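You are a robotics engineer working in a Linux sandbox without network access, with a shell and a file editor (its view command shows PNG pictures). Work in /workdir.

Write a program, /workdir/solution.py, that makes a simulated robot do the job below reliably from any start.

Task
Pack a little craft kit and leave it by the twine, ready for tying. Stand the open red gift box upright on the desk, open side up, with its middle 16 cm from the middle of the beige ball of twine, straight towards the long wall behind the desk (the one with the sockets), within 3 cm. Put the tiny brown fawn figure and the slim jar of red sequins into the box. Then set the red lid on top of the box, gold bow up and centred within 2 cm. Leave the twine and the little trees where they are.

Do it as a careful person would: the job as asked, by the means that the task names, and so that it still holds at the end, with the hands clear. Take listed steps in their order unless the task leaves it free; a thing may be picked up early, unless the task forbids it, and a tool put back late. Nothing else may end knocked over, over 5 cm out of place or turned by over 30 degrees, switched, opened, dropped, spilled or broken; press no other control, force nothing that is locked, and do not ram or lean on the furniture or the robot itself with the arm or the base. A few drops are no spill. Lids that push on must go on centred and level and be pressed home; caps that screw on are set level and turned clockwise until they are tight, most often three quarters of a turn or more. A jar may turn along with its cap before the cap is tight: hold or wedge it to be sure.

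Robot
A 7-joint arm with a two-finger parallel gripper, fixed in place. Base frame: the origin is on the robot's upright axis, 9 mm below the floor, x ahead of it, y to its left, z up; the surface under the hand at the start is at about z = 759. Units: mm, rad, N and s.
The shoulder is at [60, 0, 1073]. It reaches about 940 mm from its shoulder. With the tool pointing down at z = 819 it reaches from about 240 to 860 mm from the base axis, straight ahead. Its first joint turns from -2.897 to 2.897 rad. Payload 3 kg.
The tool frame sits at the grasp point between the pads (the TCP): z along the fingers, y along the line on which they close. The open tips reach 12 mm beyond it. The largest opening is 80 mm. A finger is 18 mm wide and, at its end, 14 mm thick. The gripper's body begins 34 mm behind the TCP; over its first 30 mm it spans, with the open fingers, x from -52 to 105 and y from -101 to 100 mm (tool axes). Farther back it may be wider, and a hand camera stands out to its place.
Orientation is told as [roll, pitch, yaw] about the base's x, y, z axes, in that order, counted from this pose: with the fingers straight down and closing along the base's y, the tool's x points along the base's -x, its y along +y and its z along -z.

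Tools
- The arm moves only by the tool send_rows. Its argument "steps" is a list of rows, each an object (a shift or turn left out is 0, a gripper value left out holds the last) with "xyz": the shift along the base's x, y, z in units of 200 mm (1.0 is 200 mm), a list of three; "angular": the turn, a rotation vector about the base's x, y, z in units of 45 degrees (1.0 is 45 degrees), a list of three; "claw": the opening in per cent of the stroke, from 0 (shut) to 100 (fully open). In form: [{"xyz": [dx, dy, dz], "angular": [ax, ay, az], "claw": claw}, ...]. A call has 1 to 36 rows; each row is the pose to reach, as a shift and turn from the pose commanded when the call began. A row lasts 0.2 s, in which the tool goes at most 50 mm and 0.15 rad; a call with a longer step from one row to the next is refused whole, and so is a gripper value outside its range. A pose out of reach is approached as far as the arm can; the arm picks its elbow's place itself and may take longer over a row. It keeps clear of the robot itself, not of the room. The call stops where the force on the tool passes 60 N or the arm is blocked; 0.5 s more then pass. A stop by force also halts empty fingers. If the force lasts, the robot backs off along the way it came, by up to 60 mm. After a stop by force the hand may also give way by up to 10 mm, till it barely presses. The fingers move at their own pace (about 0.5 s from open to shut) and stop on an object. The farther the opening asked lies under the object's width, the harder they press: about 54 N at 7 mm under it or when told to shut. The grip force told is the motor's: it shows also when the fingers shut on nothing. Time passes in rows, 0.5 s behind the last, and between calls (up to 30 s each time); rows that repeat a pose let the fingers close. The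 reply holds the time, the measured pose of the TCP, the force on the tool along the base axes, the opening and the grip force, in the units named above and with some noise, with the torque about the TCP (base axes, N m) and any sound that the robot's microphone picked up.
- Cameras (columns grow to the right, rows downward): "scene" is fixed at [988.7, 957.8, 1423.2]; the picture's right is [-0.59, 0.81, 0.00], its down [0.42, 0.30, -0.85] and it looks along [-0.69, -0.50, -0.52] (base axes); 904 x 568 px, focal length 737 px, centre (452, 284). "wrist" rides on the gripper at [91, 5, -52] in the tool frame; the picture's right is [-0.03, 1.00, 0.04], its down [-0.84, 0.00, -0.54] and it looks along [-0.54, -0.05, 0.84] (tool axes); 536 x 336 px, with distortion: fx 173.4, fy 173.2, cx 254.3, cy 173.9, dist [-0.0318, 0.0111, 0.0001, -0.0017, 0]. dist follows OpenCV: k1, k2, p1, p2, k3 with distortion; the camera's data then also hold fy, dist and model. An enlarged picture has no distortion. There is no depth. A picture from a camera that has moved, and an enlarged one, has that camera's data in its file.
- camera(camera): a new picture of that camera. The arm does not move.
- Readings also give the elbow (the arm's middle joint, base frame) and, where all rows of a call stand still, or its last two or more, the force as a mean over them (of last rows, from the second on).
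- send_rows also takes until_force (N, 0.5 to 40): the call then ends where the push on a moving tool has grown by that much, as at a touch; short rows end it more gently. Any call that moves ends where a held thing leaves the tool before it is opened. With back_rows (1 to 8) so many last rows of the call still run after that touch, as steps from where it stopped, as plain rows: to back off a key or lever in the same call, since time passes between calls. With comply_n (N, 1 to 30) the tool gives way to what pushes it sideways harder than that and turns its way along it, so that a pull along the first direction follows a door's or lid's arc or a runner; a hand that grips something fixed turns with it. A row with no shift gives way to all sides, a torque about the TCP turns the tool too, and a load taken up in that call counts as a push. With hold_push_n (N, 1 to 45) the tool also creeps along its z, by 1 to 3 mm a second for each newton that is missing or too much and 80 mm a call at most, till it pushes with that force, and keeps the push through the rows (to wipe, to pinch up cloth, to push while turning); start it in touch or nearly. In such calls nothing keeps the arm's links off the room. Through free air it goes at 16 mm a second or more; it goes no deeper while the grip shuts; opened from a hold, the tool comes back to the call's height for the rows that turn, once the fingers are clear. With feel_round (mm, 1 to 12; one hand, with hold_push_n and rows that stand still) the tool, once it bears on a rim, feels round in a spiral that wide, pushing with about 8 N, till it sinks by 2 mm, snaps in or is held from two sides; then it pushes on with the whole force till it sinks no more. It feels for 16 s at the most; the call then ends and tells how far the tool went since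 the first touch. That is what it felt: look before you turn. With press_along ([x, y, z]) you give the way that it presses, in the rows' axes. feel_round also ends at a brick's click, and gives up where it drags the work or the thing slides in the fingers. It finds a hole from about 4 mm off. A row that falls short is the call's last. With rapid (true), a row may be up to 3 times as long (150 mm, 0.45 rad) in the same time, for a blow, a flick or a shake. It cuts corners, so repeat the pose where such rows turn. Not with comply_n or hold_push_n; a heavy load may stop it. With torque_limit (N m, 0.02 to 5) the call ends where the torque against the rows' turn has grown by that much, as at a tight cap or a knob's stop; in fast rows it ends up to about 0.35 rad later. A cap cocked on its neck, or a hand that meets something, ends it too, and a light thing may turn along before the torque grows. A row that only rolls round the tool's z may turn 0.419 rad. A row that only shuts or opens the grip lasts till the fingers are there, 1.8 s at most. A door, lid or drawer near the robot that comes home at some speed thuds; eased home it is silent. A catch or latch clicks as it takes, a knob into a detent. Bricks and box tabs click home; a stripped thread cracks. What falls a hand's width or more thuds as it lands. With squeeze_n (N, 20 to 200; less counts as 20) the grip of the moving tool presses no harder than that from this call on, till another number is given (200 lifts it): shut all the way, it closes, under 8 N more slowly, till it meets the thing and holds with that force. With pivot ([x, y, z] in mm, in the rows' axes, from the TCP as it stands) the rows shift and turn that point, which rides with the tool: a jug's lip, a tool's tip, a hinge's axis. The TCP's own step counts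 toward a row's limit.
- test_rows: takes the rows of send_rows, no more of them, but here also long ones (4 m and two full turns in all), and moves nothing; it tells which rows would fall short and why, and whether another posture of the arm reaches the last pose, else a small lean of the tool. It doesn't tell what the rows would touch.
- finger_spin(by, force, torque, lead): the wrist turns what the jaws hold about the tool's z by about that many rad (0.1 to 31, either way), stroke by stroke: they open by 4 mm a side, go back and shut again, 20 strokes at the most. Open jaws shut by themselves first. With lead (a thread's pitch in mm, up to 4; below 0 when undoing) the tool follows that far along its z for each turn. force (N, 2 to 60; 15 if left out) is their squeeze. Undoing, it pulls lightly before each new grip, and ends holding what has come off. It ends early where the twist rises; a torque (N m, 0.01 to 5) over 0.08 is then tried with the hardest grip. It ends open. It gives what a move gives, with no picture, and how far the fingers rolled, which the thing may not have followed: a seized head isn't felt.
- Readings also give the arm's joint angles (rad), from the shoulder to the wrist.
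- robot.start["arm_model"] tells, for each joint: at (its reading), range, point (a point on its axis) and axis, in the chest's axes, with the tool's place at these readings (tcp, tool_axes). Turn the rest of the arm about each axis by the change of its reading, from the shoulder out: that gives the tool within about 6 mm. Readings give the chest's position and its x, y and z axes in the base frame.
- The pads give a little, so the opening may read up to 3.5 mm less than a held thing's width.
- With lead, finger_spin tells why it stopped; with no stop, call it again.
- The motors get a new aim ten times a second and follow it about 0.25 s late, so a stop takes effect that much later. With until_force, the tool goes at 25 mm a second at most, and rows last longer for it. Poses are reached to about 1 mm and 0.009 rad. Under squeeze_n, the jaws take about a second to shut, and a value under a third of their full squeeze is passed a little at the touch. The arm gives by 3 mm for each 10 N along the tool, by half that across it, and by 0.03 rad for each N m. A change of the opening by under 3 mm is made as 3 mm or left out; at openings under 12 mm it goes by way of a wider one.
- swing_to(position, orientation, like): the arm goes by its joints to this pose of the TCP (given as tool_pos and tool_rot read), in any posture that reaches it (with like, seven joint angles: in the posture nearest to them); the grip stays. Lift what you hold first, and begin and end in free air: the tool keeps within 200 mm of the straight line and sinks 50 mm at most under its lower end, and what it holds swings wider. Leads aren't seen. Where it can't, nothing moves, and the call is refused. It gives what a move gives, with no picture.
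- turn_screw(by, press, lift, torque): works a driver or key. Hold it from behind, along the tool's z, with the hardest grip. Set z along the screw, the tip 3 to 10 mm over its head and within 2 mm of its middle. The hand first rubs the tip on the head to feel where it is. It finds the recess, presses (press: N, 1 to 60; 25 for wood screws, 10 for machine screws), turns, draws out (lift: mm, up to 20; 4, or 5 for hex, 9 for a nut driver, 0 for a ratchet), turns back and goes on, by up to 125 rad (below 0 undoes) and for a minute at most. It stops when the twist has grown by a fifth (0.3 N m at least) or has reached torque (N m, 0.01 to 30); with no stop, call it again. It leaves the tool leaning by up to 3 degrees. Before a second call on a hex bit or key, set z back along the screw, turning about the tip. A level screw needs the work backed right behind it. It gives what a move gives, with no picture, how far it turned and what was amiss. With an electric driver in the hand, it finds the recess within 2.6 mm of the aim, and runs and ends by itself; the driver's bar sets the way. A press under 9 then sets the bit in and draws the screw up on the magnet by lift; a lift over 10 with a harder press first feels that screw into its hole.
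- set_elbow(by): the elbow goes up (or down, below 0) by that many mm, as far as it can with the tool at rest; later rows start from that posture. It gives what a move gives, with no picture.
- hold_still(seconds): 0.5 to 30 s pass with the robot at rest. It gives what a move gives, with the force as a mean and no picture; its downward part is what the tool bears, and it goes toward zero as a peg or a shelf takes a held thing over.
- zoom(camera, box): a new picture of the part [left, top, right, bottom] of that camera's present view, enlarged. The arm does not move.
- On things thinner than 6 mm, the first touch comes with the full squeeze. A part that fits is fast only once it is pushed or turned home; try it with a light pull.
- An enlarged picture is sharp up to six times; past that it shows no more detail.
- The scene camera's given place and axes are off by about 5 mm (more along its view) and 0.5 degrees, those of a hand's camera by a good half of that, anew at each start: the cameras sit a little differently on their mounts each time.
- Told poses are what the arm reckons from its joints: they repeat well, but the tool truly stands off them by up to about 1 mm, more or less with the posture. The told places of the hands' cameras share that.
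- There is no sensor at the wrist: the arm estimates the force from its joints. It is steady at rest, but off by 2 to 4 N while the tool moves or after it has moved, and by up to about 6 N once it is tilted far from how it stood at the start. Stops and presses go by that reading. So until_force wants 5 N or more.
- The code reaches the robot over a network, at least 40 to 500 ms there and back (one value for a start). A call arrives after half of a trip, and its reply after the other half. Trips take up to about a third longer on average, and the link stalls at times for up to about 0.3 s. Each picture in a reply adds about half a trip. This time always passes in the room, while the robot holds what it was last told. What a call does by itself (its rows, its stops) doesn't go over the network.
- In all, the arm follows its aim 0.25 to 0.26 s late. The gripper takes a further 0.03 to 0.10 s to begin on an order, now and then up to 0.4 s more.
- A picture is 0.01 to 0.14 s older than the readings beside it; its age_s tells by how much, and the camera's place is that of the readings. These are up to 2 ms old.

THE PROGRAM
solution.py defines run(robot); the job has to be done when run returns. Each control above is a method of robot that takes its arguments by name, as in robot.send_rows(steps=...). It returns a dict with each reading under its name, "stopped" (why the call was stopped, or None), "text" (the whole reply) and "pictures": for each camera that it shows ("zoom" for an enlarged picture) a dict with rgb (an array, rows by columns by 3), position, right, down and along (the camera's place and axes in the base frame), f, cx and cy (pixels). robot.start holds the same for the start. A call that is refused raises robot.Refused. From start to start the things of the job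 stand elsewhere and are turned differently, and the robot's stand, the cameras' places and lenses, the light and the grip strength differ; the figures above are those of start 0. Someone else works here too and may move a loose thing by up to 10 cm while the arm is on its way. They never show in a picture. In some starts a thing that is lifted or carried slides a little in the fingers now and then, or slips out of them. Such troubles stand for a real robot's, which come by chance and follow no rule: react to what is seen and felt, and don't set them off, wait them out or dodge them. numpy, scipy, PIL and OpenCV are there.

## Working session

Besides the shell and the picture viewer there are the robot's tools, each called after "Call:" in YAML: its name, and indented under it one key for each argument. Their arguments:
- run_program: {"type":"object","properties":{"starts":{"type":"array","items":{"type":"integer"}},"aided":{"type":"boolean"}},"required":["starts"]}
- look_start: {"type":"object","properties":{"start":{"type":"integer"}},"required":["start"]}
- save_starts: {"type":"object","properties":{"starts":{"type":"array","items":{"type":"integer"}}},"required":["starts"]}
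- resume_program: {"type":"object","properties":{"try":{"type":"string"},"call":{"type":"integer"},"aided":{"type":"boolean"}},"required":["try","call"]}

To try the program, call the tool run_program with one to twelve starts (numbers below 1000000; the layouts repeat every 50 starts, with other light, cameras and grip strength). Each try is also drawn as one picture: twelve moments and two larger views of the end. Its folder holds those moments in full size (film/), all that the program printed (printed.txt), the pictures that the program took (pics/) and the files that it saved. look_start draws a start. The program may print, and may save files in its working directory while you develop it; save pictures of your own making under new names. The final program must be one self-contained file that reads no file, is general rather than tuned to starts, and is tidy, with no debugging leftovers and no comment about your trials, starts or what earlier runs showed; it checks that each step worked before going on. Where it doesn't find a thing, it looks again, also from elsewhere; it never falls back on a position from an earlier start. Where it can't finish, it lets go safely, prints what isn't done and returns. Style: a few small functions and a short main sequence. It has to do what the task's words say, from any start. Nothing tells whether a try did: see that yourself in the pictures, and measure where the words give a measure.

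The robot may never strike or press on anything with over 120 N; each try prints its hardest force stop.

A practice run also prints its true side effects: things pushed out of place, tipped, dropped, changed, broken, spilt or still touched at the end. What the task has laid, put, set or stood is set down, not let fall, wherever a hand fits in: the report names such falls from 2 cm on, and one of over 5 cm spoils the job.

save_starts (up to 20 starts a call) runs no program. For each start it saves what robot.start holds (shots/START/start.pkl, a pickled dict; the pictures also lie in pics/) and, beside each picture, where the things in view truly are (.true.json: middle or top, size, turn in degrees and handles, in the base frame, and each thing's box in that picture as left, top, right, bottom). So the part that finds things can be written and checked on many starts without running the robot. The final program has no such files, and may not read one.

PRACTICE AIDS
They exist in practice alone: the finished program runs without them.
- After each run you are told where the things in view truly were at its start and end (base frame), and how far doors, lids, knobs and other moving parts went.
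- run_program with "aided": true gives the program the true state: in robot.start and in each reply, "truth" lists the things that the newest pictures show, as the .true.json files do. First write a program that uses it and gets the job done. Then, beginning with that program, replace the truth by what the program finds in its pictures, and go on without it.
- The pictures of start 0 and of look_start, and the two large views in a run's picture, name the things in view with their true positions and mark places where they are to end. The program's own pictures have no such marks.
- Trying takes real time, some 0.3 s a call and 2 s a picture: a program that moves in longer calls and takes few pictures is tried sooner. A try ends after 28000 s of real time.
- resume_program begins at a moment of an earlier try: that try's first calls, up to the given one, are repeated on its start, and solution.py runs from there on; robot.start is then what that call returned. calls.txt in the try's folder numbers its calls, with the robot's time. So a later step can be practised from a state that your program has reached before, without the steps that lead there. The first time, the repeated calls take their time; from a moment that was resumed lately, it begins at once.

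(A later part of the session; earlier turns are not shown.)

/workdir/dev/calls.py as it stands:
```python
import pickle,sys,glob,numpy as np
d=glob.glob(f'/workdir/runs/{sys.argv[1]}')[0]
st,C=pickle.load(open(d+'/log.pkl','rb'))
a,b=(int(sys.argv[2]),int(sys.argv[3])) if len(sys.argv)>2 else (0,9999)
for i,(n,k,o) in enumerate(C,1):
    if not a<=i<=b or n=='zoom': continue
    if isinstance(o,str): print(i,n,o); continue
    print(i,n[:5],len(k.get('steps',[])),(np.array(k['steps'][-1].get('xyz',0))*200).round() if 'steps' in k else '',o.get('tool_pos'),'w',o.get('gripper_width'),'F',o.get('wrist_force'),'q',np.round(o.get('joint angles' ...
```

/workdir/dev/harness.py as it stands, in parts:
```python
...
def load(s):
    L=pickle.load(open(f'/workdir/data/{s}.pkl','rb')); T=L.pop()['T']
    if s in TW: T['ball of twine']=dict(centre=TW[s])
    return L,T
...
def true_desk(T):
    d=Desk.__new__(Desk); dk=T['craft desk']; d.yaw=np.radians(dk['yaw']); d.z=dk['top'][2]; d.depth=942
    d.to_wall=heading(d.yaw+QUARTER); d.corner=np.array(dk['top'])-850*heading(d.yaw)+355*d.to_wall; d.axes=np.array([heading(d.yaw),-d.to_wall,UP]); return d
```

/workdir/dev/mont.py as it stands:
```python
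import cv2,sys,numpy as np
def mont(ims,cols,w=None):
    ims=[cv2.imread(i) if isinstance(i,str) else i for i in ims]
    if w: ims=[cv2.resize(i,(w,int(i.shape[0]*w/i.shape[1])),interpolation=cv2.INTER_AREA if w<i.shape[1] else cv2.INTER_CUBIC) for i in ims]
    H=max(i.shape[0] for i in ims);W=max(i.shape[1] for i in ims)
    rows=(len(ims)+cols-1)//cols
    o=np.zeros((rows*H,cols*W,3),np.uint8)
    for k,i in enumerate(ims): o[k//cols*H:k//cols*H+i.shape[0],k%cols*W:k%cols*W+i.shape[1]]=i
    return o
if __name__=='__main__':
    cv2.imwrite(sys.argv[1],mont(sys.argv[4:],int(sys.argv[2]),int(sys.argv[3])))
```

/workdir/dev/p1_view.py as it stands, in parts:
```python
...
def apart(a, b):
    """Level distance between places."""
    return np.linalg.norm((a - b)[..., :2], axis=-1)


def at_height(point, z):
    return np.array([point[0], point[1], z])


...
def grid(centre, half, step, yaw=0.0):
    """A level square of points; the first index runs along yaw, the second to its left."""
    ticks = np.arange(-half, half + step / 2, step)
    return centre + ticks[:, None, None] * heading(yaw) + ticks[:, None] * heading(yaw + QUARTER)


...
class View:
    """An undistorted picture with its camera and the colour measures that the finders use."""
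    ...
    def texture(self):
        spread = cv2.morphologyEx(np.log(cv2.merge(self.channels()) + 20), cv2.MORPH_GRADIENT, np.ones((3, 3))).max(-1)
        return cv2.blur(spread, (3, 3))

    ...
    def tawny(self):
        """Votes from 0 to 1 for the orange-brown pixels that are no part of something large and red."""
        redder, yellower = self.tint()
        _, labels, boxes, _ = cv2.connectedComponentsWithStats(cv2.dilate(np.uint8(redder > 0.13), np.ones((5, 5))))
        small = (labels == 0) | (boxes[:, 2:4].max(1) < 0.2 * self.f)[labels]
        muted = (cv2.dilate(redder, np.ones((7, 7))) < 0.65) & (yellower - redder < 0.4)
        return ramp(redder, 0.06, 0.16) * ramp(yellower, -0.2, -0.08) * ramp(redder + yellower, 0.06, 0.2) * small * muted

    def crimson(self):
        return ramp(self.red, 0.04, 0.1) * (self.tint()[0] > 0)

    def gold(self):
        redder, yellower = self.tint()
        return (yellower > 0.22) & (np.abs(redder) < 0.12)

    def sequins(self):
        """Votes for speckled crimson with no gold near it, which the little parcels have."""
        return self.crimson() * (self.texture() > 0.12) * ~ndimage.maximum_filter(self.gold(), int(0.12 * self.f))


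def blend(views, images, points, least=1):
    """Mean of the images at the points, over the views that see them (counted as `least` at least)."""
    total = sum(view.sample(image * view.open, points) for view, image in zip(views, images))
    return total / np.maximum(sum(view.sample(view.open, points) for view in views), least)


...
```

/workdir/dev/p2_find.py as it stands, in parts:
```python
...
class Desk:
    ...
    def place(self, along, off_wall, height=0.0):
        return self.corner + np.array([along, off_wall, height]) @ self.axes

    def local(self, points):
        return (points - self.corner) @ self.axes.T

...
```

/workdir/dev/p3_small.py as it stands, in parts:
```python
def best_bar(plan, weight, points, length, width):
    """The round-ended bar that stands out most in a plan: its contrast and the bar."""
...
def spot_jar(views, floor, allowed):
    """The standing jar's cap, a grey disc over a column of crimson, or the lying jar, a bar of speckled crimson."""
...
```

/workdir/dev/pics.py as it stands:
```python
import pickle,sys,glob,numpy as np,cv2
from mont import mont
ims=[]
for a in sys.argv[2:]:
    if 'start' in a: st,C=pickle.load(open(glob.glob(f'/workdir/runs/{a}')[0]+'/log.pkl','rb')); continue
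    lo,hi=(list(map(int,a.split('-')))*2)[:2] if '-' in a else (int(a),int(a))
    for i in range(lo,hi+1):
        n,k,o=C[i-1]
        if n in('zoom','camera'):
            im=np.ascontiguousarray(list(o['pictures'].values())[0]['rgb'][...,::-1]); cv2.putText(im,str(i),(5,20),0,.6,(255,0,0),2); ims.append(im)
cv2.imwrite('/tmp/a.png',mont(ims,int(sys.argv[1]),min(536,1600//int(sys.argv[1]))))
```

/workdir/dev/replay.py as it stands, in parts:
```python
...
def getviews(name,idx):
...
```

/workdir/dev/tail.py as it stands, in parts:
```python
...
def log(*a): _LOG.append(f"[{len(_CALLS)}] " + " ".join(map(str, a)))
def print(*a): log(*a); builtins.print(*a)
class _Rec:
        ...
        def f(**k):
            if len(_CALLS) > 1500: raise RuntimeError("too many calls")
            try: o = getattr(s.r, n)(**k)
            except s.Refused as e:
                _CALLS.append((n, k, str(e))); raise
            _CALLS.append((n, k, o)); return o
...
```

View /tmp/a.png

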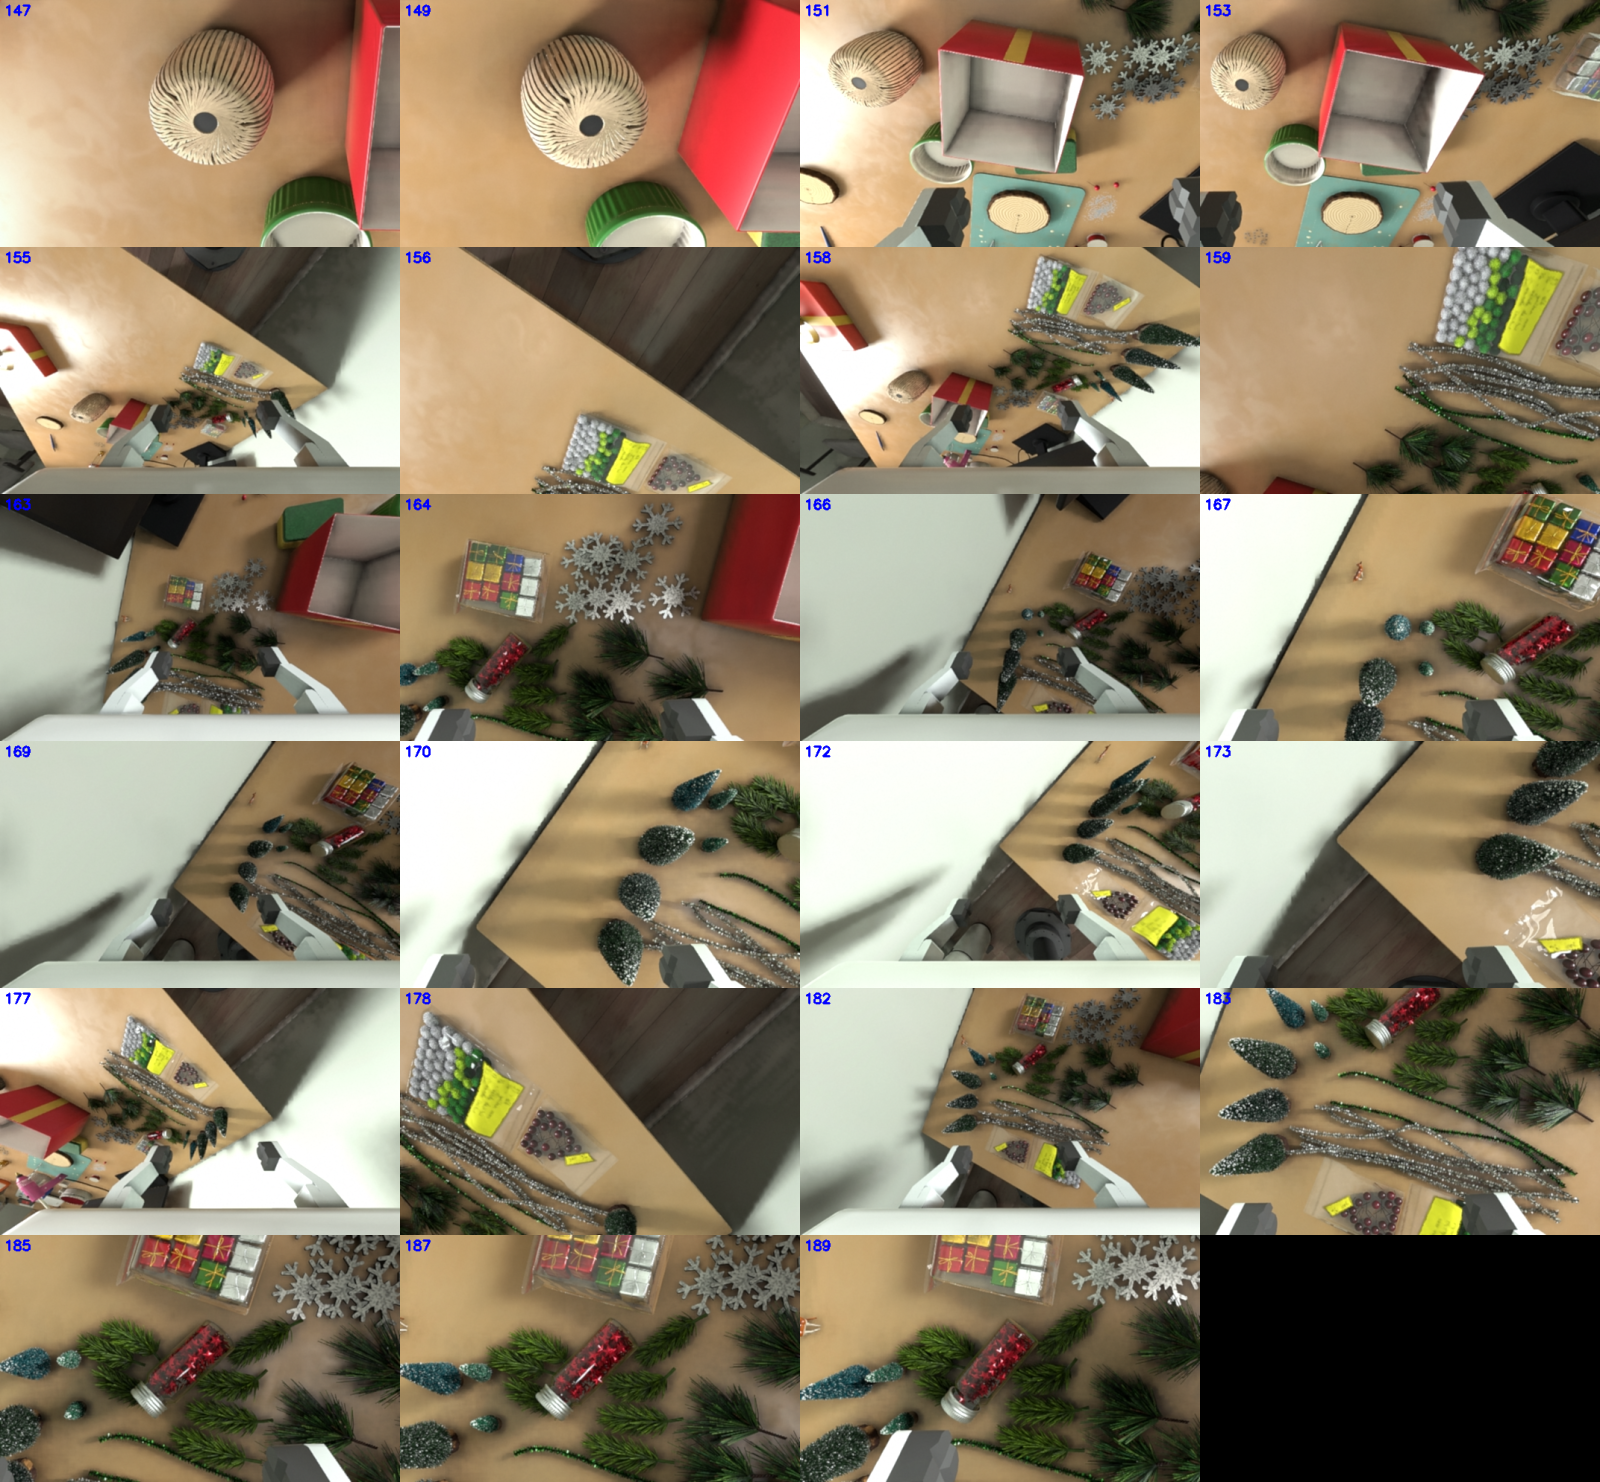

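```bash
cd /workdir/dev && cat harness.py t7.py t9.py; ls /workdir/shots | wc -l; grep -l "slipped" /workdir/runs/*/log.txt; cat > /tmp/t.py <<'E'
from replay import *
from mont import mont
V=getviews('032_start15',[164,167,183,185,187,189])
ims=[]
for v in V:
    ims+=[v.rgb[...,::-1].copy(),cv2.cvtColor(np.uint8(255*v.crimson()),8),cv2.cvtColor(np.uint8(255*v.sequins()),8),cv2.cvtColor(np.uint8(255*v.gold()),8)]
cv2.imwrite('/tmp/a.png',mont(ims,4,380))
E
PYTHONPATH=$PYTHONPATH:. python3 /tmp/t.py; grep mount /workdir/runs/032_start15/log.txt
```

```text
import sys,pickle,glob,time,warnings
sys.path.insert(0,'/workdir/dev')
from mont import mont
log=print
for f in sorted(glob.glob('/workdir/dev/p[0-9]_*.py')): exec(compile(open(f).read(),f,'exec'))
np.set_printoptions(suppress=True,linewidth=200,precision=2)
TW={2:[759,83,774],6:[568,439,784]}
MOUNT=pickle.load(open('/workdir/data/mount.pkl','rb'))
def load(s):
    L=pickle.load(open(f'/workdir/data/{s}.pkl','rb')); T=L.pop()['T']
    if s in TW: T['ball of twine']=dict(centre=TW[s])
    return L,T
def mkview(l,m):
    v=View(l['pic']); v.correct(m); v.tag=l['tag']
    for lo,hi in(([-11,37,-40],[11,58,14]),([-11,-58,-40],[11,-37,14]),([-13,45,-40],[13,70,-15]),([-13,-70,-40],[13,-45,-15]),([-22,-110,-60],[22,110,-31])):
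        v.hide(np.array(list(itertools.product(*zip(lo,hi))))@l['R'].T+l['p'])
    return v
def views(s,L,*tags,m=None): return [mkview(l,MOUNT[s] if m is None else m) for l in L if l['tag'] in tags]
def true_desk(T):
    d=Desk.__new__(Desk); dk=T['craft desk']; d.yaw=np.radians(dk['yaw']); d.z=dk['top'][2]; d.depth=942
    d.to_wall=heading(d.yaw+QUARTER); d.corner=np.array(dk['top'])-850*heading(d.yaw)+355*d.to_wall; d.axes=np.array([heading(d.yaw),-d.to_wall,UP]); return d
from replay import *
import re
def mk(cls,d): o=cls.__new__(cls); o.__dict__=d; return o
S=pickle.load(open('/workdir/data/set.pkl','rb'))
for x in S: x['V']=[mk(View,v) for v in x['V']]; x['C']=[mk(View,v) for v in x['C']][-3:]; x['desk']=mk(Desk,x['desk']); x['box']=Square(*x['box'])
def evaluate(word,spot):
    for x in S:
        if x['word']!=word or x['tilt']==34: continue
        d=x['desk']; floor=grid(d.place(300,d.depth/2),d.depth/2+8,2,d.yaw)
        looks=Bench.LOOKOUTS+(Bench.FARTHER if len(x['V'])>20 else [])
        al=np.any([apart(floor,d.place(*l))<165 for l in looks],0)&d.holds(floor-5*d.to_wall)&(apart(floor,x['box'].top)>60)&(apart(floor,x['tw'])>45)
        P=grid(at_height(x['c'],d.z),60,2); q,f=spot(x['V'],P,apart(P,x['c'])<15); al&=apart(floor,x['c'])>45
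        t=time.time(); q2,f2=spot(x['V'],floor,al); t=time.time()-t
        P=grid(at_height(x['c'],d.z),25+f.length/2,0.7); q3,f3=spot(x['C'],P,apart(P,x['c'])<20)
        print(x['name'][4:],d.local(x['c']).round(),'rough %.2f decoy %.2f'%(q,q2),d.local(f2.middle).round(),'close %.2f'%q3,(f3.middle-x['c']).round(),'%.0f %.1fs'%(np.degrees(f3.yaw),t))
def decoys(spot,length):
    for name in ['027_start15','027_start8','028_start9','028_start11','028_start16','028_start17']:
        L,T=load(int(name.split('start')[1])); d=true_desk(T); seen=[]; out=[]
        C=[(int(a),np.array(list(map(float,b.split()))),float(l)) for a,b,l in re.findall(r'\[(\d+)\] cand.*\[(.*)\] \S+ (\S+)',open(f'/workdir/runs/{name}/log.txt').read())]
        C=[c for k,c in enumerate(C) if c[2]==length and not any(apart(c[1],e[1])<15 for e in C[:k])]
        V=getviews(name,[i for c in C for i in range(c[0]-8,c[0]+1)])
        for i,p,l in C:
            W=[v for v in V if v.i<=i][-(2 if p[1]>280 else 3):]; P=grid(d.place(*p[:2]),25+l/2,0.7)
            out.append('%d,%d:%.2f'%(*p[:2],spot(W,P,apart(P,d.place(*p))<20)[0]))
        print(name,*out)
if __name__=='__main__':
    for a in sys.argv[2:]: exec(open(a).read())
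    if sys.argv[1]=='f': evaluate('fawn',spot_fawn); decoys(spot_fawn,21)
    if sys.argv[1]=='j': evaluate('sequin',spot_jar); decoys(spot_jar,60)
from replay import *
for a in sys.argv[1:]: exec(open(a).read())
for s,dd,floor,H,fw in pickle.load(open('/workdir/data/rooms.pkl','rb')):
    d=Desk.__new__(Desk); d.__dict__=dd; fw=Small(*fw); room=Room(d,floor,H)
    print(s,d.local(fw.middle).round()[:2],'r%.0f y%.0f'%(apart(fw.middle,SHOULDER),np.degrees(wrap(fw.yaw-d.yaw,np.pi))),end=' '); plan_grasp(room,fw,34,12)
20
/workdir/runs/021_start7/log.txt
/workdir/runs/022_start14/log.txt
/workdir/runs/026_start15/log.txt
/workdir/runs/026_start8/log.txt
/workdir/runs/029_start15/log.txt
/workdir/runs/029_start7/log.txt
/workdir/runs/031_start17/log.txt
/workdir/runs/032_start11/log.txt
/workdir/runs/032_start15/log.txt
/workdir/runs/032_start17/log.txt
[44] mount [1.337, 2.892, -2.056, -0.001, 0.002, 0.006] desk 739.2 45.6
[53] mount [1.337, 2.892, -5.679, -0.001, 0.002, 0.006] desk 741.5 45.6
```

View /tmp/a.png

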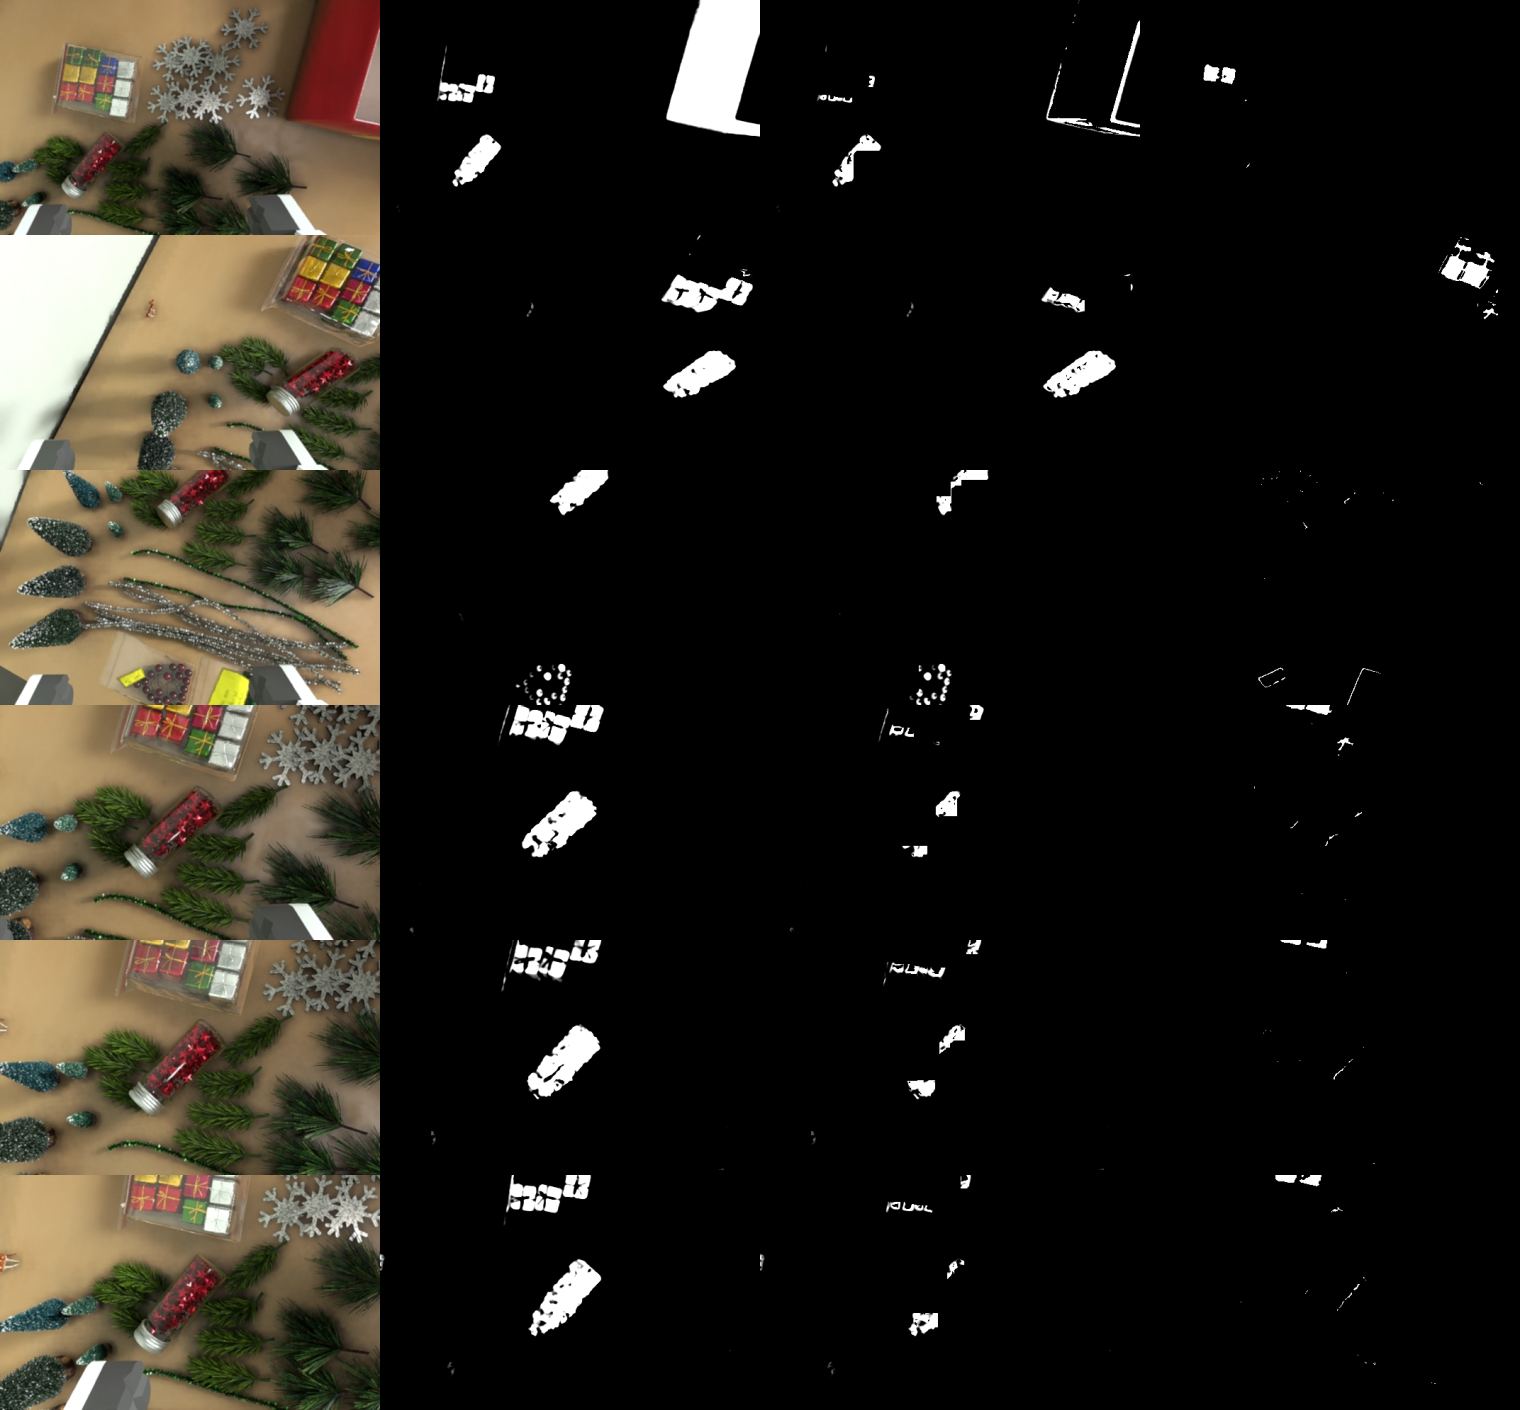

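```bash
cd /workdir/dev && cat > /tmp/v1.py <<'E'
def _seq(self):
    parcels = ndimage.minimum_filter(self.gold(), int(0.012 * self.f))
    return self.crimson() * (self.texture() > 0.12) * ~ndimage.maximum_filter(parcels, int(0.16 * self.f))
View.sequins=_seq
E
cat > /tmp/t.py <<'E'
from replay import *
for a in sys.argv[1:]: exec(open(a).read())
L,T=load(15); d=true_desk(T); d.z=741.5; d.corner[2]=741.5
c=np.array([159,774,758.]); print(d.local(c))
V=getviews('032_start15',range(155,184)); C=getviews('032_start15',[185,187,189])
P=grid(at_height(c,d.z),60,2); q,f=spot_jar(V,P,apart(P,c)<25); print(q,f,d.local(f.middle))
P=grid(at_height(f.middle,d.z),55,.7); q,f=spot_jar(C,P,apart(P,f.middle)<20); print(q,f,d.local(f.middle))
for idx,p in (((191,193,195),(360,162)),((236,238),(279,821)),((240,242),(288,857)),((244,246),(325,920)),((248,250),(407,531)),((374,376),(387,761))):
    W=getviews('032_start15',idx); P=grid(d.place(*p),55,.7); print(p,len(W),spot_jar(W,P,apart(P,d.place(*p))<20)[0])
E
export OMP_NUM_THREADS=1; PYTHONPATH=$PYTHONPATH:. python3 /tmp/t.py /tmp/v1.py; python3 t7.py j /tmp/v1.py;  python3 pics.py 4 032_start15 191 195 199 201 236 240 244 248 374
```

```text
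[280.32 214.22  16.5 ]
0.42166916 Small(middle=array([175., 790., 756.]), yaw=np.float64(0.30000000000000004), length=60, width=26) [302.94 214.62  14.5 ]
0.7524162 Small(middle=array([171.1, 788.9, 756. ]), yaw=np.float64(0.30000000000000004), length=60, width=26) [299.44 212.58  14.5 ]
(360, 162) 3 0.15728755
(279, 821) 2 0.30981025
(288, 857) 2 0.26509777
(325, 920) 2 0.258372
(407, 531) 2 0.18188944
(387, 761) 2 0.2166132
start11 [175. 511.  15.] rough 0.60 decoy 0.37 [ 11. 702.  14.] close 0.75 [ 5.  7. -0.] 57 3.7s
start16 [201. 501.  16.] rough 0.55 decoy 0.35 [229. 752.  14.] close 0.74 [ 8.  2. -2.] 17 3.6s
start17 [209. 458.  15.] rough 0.68 decoy 0.38 [ 27. 808.  14.] close 0.68 [ 7.  2. -0.] 17 3.4s
027_start15
027_start8 349,168:0.25
028_start9 350,168:0.14
028_start11
028_start16 351,168:0.17
028_start17
```

View /tmp/a.png

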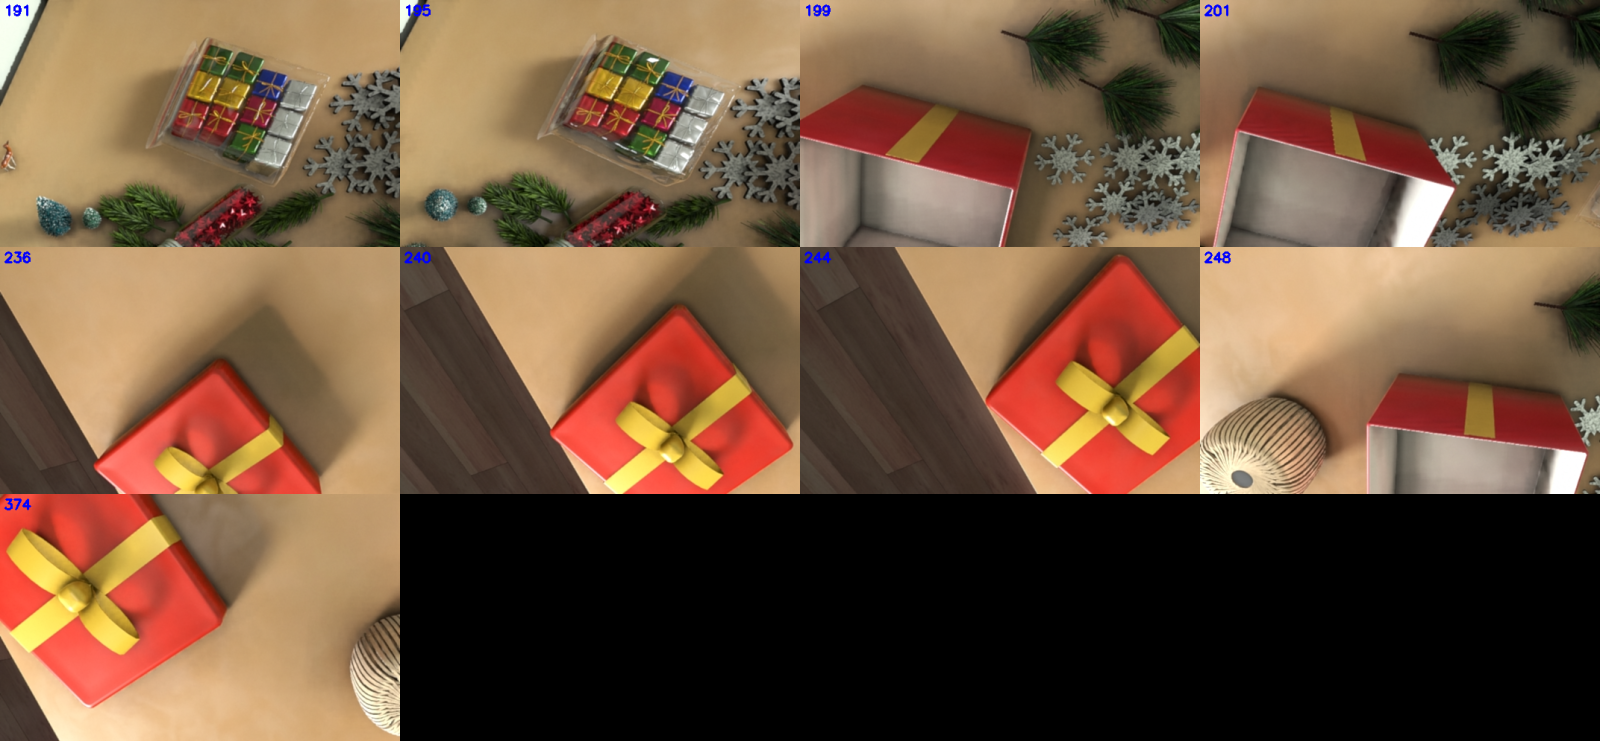

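```bash
cd /workdir/dev && cat > /tmp/t.py <<'E'
from replay import *
L,T=load(14); d=true_desk(T)
k=[n for n in T if 'fawn' in n][0]; print(T[k], d.local(np.array(T[k]['centre'])), d.z)
print(open('/workdir/runs/032_start14/log.txt').read().count('mount'),[l for l in open('/workdir/runs/032_start14/log.txt') if 'mount' in l])
V=getviews('032_start14',range(145,185)); C=getviews('032_start14',range(185,191))
c=np.array(T[k]['centre'])
print([ (v.i,d.local(v.eye).round()) for v in C])
for name,W in (('scan',V),('close',C),('both',V+C),('zoom+close',V[1::2]+C)):
    t=[v.tawny() for v in W]
    for h in (4,10,15,20,25):
        P=grid(at_height(c,d.z+h),35,.7); q,f=best_bar(blend(W,t,P,2),apart(P,c)<20,P,21,6); print(name,h,'%.2f'%q,d.local(f.middle).round(1),np.degrees(f.yaw).round())
E
PYTHONPATH=$PYTHONPATH:. python3 /tmp/t.py; python3 pics.py 3 032_start14 185-190 241-246 298-303 373-376; python3 calls.py 032_start14 191 199;python3 calls.py 032_start14 247 255
```

```text
{'name': 'fawn figurine', 'centre': [102.0, 889.0, 764.0], 'size': [24.0, 10.0, 29.0], 'yaw': 157.0, 'tilt': 0, 'foot_top_z': [749.0, 779.0]} [359.26  97.49  14.  ] 750.0
2 ['[44] mount [-0.265, 1.543, -0.071, -0.003, -0.001, 0.0] desk 747.6 42.3\n', '[53] mount [-0.265, 1.543, -2.456, -0.003, -0.001, 0.0] desk 748.8 42.3\n']
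[(186, array([202.,  85., 261.])), (188, array([313., 201., 261.])), (190, array([256.,  97., 261.]))]
scan 4 0.17 [363.5  93.8   4. ] 160.0
scan 10 0.28 [364.2  96.2  10. ] 166.0
scan 15 0.42 [361.2  96.4  15. ] 160.0
scan 20 0.44 [358.2  96.6  20. ] 166.0
scan 25 0.32 [356.4  99.6  25. ] 6.0
close 4 0.45 [364.6  95.7   4. ] 160.0
close 10 0.51 [361.6  94.9  10. ] 160.0
close 15 0.57 [360.1  95.5  15. ] 160.0
close 20 0.59 [358.2  96.6  20. ] 160.0
close 25 0.54 [356.3  97.6  25. ] 166.0
both 4 0.24 [364.1  95.3   4. ] 160.0
both 10 0.33 [362.6  95.8  10. ] 160.0
both 15 0.46 [360.7  95.9  15. ] 160.0
both 20 0.48 [358.2  96.6  20. ] 160.0
both 25 0.36 [356.3  97.6  25. ] 172.0
zoom+close 4 0.43 [364.1  95.3   4. ] 160.0
zoom+close 10 0.50 [362.2  96.3  10. ] 160.0
zoom+close 15 0.55 [360.2  96.4  15. ] 160.0
zoom+close 20 0.57 [358.2  96.6  20. ] 160.0
zoom+close 25 0.49 [356.3  97.6  25. ] 166.0
191 send_ 9 [179.  11.  55.] [189.3, 788.0, 978.7] w 79.5 F [0.6, -2.5, -2.5] q [1.3, 0.7, 0.1, 1.6, -0.1, 0.2, -3.1] 
192 send_ 2 0 [190.2, 787.7, 978.6] w 33.7 F [0.4, -1.7, -1.9] q [1.3, 0.6, 0.1, 1.6, -0.1, 0.2, -3.1] 
193 send_ 6 [-74.  81. -48.] [117.0, 868.2, 930.8] w 33.7 F [-0.5, -1.7, -0.9] q [1.5, 1.0, -0.0, 1.2, -0.1, 0.3, -3.0] 
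194 send_ 7 [-17.  19. -20.] [99.0, 886.9, 910.4] w 33.7 F [-0.4, -1.2, -0.3] q [1.5, 1.1, -0.0, 1.0, -0.1, 0.4, -2.9] 
195 send_ 23 [   1.    0. -115.] [100.0, 887.5, 795.9] w 33.7 F [-1.3, -0.8, -0.1] q [1.5, 1.4, -0.0, 0.8, -0.1, 0.3, -2.9] 
196 send_ 5 [ -0.  -1. -20.] [100.0, 887.3, 775.1] w 33.7 F [-1.0, -1.7, -1.1] q [1.5, 1.5, -0.0, 0.6, -0.1, 0.4, -2.9] 
197 send_ 2 0 [100.0, 887.3, 775.2] w 0.0 F [-0.8, -1.3, -1.1] q [1.5, 1.5, 0.0, 0.6, -0.1, 0.4, -2.9] 
198 send_ 2 0 [100.0, 887.3, 775.2] w 13.9 F [-0.9, -1.3, -1.1] q [1.5, 1.5, 0.0, 0.6, -0.1, 0.4, -2.9] 
199 send_ 7 [  0.   0. 154.] [99.5, 886.9, 927.5] w 13.9 F [0.8, -1.5, -1.2] q [1.5, 1.1, -0.0, 1.0, -0.1, 0.4, -3.0] 
247 send_ 9 [175.   8.  56.] [186.6, 784.7, 979.4] w 79.9 F [-0.1, -1.2, -2.3] q [1.5, 0.6, -0.1, 1.6, -0.1, 0.3, -2.9] 
248 send_ 2 0 [187.2, 784.8, 979.7] w 34.0 F [-0.9, -1.2, -1.7] q [1.5, 0.6, -0.1, 1.6, -0.1, 0.3, -2.9] 
249 send_ 6 [-68.  76. -60.] [118.5, 860.9, 919.0] w 34.0 F [-0.6, -2.2, -0.7] q [1.6, 1.0, -0.1, 1.2, -0.1, 0.4, -2.8] 
250 send_ 7 [-16.  18. -19.] [102.3, 878.5, 900.7] w 34.0 F [0.0, -2.0, -0.1] q [1.6, 1.1, -0.1, 1.0, -0.1, 0.5, -2.7] 
251 send_ 24 [  -0.    0. -116.] [102.8, 879.2, 785.2] w 34.0 F [-0.8, -1.3, -0.3] q [1.6, 1.4, -0.2, 0.7, -0.1, 0.4, -2.7] 
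252 send_ 5 [ -1.  -0. -20.] [101.8, 878.4, 765.1] w 34.0 F [-0.7, -1.8, -0.1] q [1.6, 1.5, -0.2, 0.6, -0.1, 0.4, -2.7] 
253 send_ 5 [ 0.  0. -4.] [101.3, 879.2, 764.9] w 34.0 F [0.4, -2.4, 0.4] q [1.6, 1.5, -0.2, 0.6, -0.1, 0.5, -2.7] stopped in row 4: the force on the tool changed by
254 send_ 2 0 [100.4, 879.3, 764.9] w 0.7 F [-1.2, -1.9, 1.2] q [1.6, 1.5, -0.2, 0.6, -0.1, 0.5, -2.7] 
255 send_ 2 0 [101.5, 879.1, 764.8] w 14.5 F [0.1, -2.0, -1.4] q [1.6, 1.5, -0.2, 0.6, -0.1, 0.5, -2.7] 
```

View /tmp/a.png

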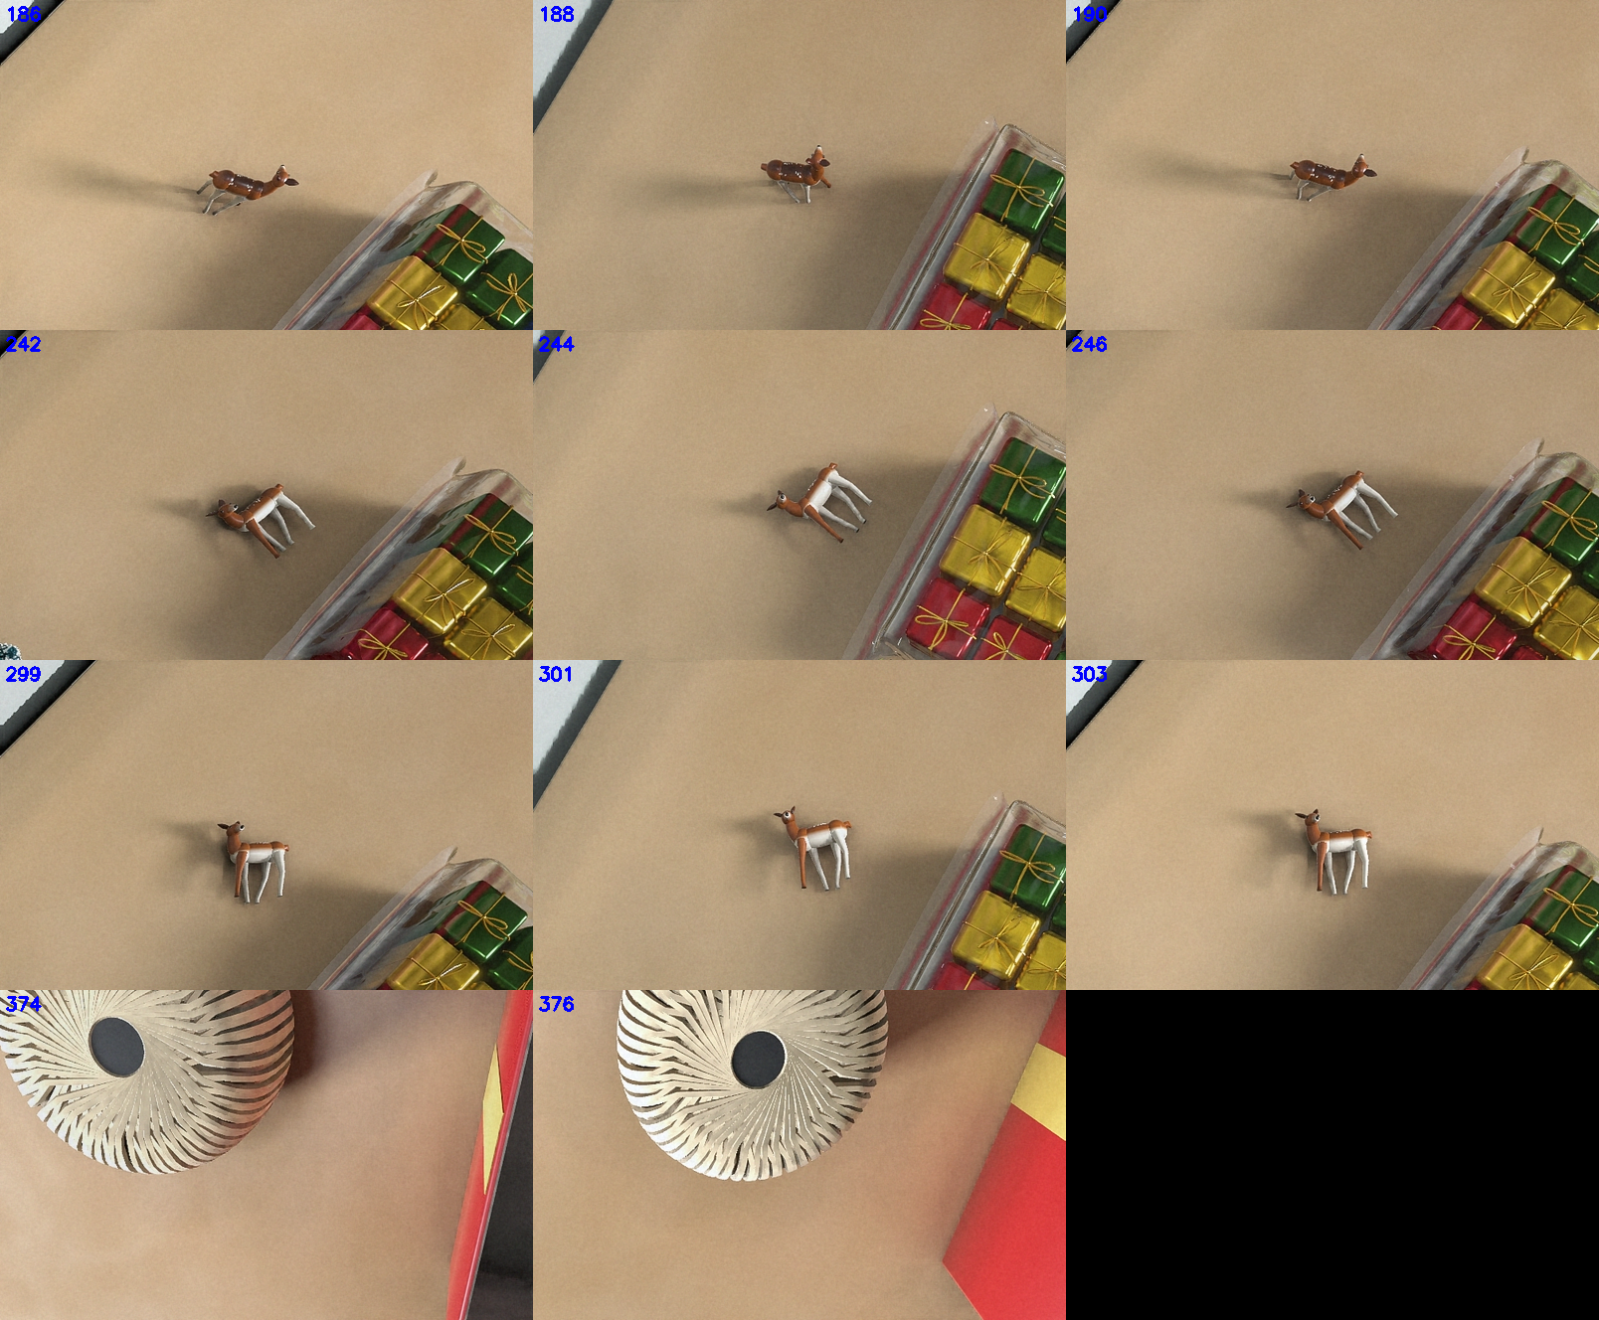

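```bash
cd /workdir/dev && python3 pics.py 2 032_start18 265 301; python3 calls.py 032_start18 258 275; python3 calls.py 032_start7 | grep -i "stopped"; grep -h "held" /workdir/runs/0{29,30,31,32}*/log.txt; grep -n -i -B2 -A2 "60 N\|force" /workdir/runs/032_start7/calls.txt | head -30
```

```text
258 send_ 4 [  8.  59. -60.] [515.3, -58.6, 940.1] w 79.8 F [-0.4, -0.3, 0.6] q [-0.1, -0.1, -0.1, 2.5, -0.0, 0.7, 0.2] 
259 send_ 2 0 [514.8, -59.3, 939.9] w 41.3 F [0.4, 0.2, 0.9] q [-0.1, -0.1, -0.1, 2.5, -0.0, 0.7, 0.2] 
260 send_ 32 [   0.   -0. -158.] [514.9, -59.3, 791.8] w 41.3 F [-0.7, 1.3, 3.4] q [-0.1, 0.3, -0.0, 2.5, 0.1, 0.3, 0.1] stopped in row 32: the force on the tool changed b
261 send_ 1 [0. 0. 2.] [515.1, -59.4, 794.2] w 41.3 F [-0.4, -0.2, 0.0] q [-0.1, 0.3, -0.0, 2.5, 0.0, 0.3, 0.1] 
262 send_ 2 0 [515.1, -59.5, 794.1] w 17.7 F [-0.2, 0.1, -0.1] q [-0.1, 0.3, -0.0, 2.5, 0.1, 0.3, 0.1] 
263 send_ 6 [  0.   0. 130.] [515.0, -59.4, 923.7] w 17.7 F [0.4, 0.7, -0.8] q [-0.1, -0.0, -0.1, 2.5, -0.0, 0.6, 0.2] 
264 send_ 8 [ 16. 161.   0.] [531.2, 101.2, 923.8] w 17.4 F [0.2, 0.9, 0.2] q [0.1, 0.0, 0.1, 2.5, 0.0, 0.6, 0.0] 
266 send_ 10 [104. 173.   2.] [635.3, 273.9, 926.2] w 17.4 F [1.3, -0.8, -1.8] q [0.3, 0.4, 0.2, 1.9, -0.1, 0.8, 0.3] 
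267 send_ 4 [-6.  5. -8.] [630.1, 279.4, 917.6] w 17.4 F [-1.1, 0.9, -0.3] q [0.4, 0.4, 0.1, 1.9, -0.3, 0.7, 0.5] 
268 send_ 7 [ -0.  -0. -20.] [629.5, 279.5, 898.1] w 17.4 F [-0.2, -1.5, -0.8] q [0.4, 0.4, 0.1, 1.9, -0.3, 0.7, 0.5] 
269 send_ 5 [11. -9. -0.] [640.1, 270.3, 897.8] w 17.4 F [0.1, 0.7, -2.9] q [0.4, 0.5, 0.1, 1.9, -0.3, 0.7, 0.5] 
270 send_ 5 [ 8. -7. -8.] [643.3, 267.6, 895.8] w 17.4 F [0.2, -0.2, 0.5] q [0.3, 0.5, 0.1, 1.9, -0.2, 0.8, 0.4] stopped in row 4: the force on the tool changed by
271 send_ 14 [  5.  -4. -39.] [647.1, 265.2, 873.9] w 17.2 F [1.3, 1.4, -0.7] q [0.3, 0.5, 0.2, 1.9, -0.1, 0.7, 0.3] stopped in row 10: the force on the tool changed b
272 send_ 5 [ 0.  0. 60.] [646.0, 265.2, 934.1] w 17.2 F [-0.5, 2.0, -1.6] q [0.3, 0.4, 0.2, 1.8, -0.1, 0.9, 0.3] 
273 send_ 16 [-131. -325.    0.] [514.6, -60.0, 933.5] w 15.9 F [0.7, 0.1, 0.3] q [-0.1, -0.0, -0.1, 2.5, -0.0, 0.7, 0.2] 
274 send_ 28 [   0.    0. -139.] [516.0, -58.7, 805.8] w 15.3 F [-0.8, -0.4, -0.2] q [-0.1, 0.3, -0.1, 2.5, 0.0, 0.3, 0.1] stopped in row 28: the force on the tool changed b
275 send_ 2 0 [515.3, -58.9, 806.3] w 29.4 F [0.2, -1.1, 1.6] q [-0.1, 0.3, -0.1, 2.5, 0.0, 0.3, 0.1] 
50 send_ 24 [  0.   0. -94.] [357.9, 205.6, 769.6] w 20.1 F [-0.4, 1.0, 1.0] q [0.6, 0.3, 0.0, 2.8, -0.0, 0.1, 0.0] stopped in row 21: the force on the tool passed it
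71 send_ 10 [  0.   0. -45.] [387.6, 486.4, 832.8] w 3.0 F [-0.1, -0.6, 1.5] q [0.9, 0.5, 0.1, 2.1, -0.1, 0.6, -1.3] stopped in row 10: the force on the tool changed b
137 send_ 26 [  -0.   -0. -126.] [413.7, 561.4, 841.7] w 27.7 F [0.0, 0.0, 1.0] q [0.8, 0.6, 0.2, 1.8, 0.2, 0.6, -1.3] stopped in row 26: the force on the tool changed b
233 send_ 32 [  -0.   -0. -158.] [536.9, 215.9, 798.2] w 39.9 F [-1.1, -0.9, -0.2] q [0.6, 0.4, -0.2, 2.3, 0.2, 0.4, 0.4] stopped in row 32: the force on the tool changed b
246 send_ 12 [  0.  -1. -34.] [443.3, 531.0, 870.9] w 17.8 F [-0.4, 0.1, 2.2] q [0.8, 0.6, 0.1, 1.8, -0.1, 0.8, 0.1] stopped in row 12: the force on the tool changed b
[364] held [-1.3 -1.5  1.2] -0.8 68.2
[232] held [0.2 0.7 0.8] -1.1 68.6
[235] held [-1.4 -0.3  1.4] -1.1 68.8
[236] held [-0.3  0.7  0.7] -0.5 68.6
[274] held [-0.7  0.6  1.6] -1.0 68.7
[245] held [-0.9 -0.8  1.2] -1.3 68.3
[679] held [-0.8  0.2  2.7] -0.8 68.8
[242] held [-0.8 -0.3  1. ] -0.2 68.1
[285] held [-2.5  0.6  0.8] -0.7 67.8
[265] held [-3.8  1.  -0.5] -0.8 65.6
[301] held [-0.1  1.3  2.1] -1.3 68.3
[244] held [-1.4 -1.3  1.4] -0.6 68.8
[240] held [-0.4 -0.6  0.6] -0.8 68.6
[241] held [ 0.  -0.2  2.3] -0.9 68.7
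```

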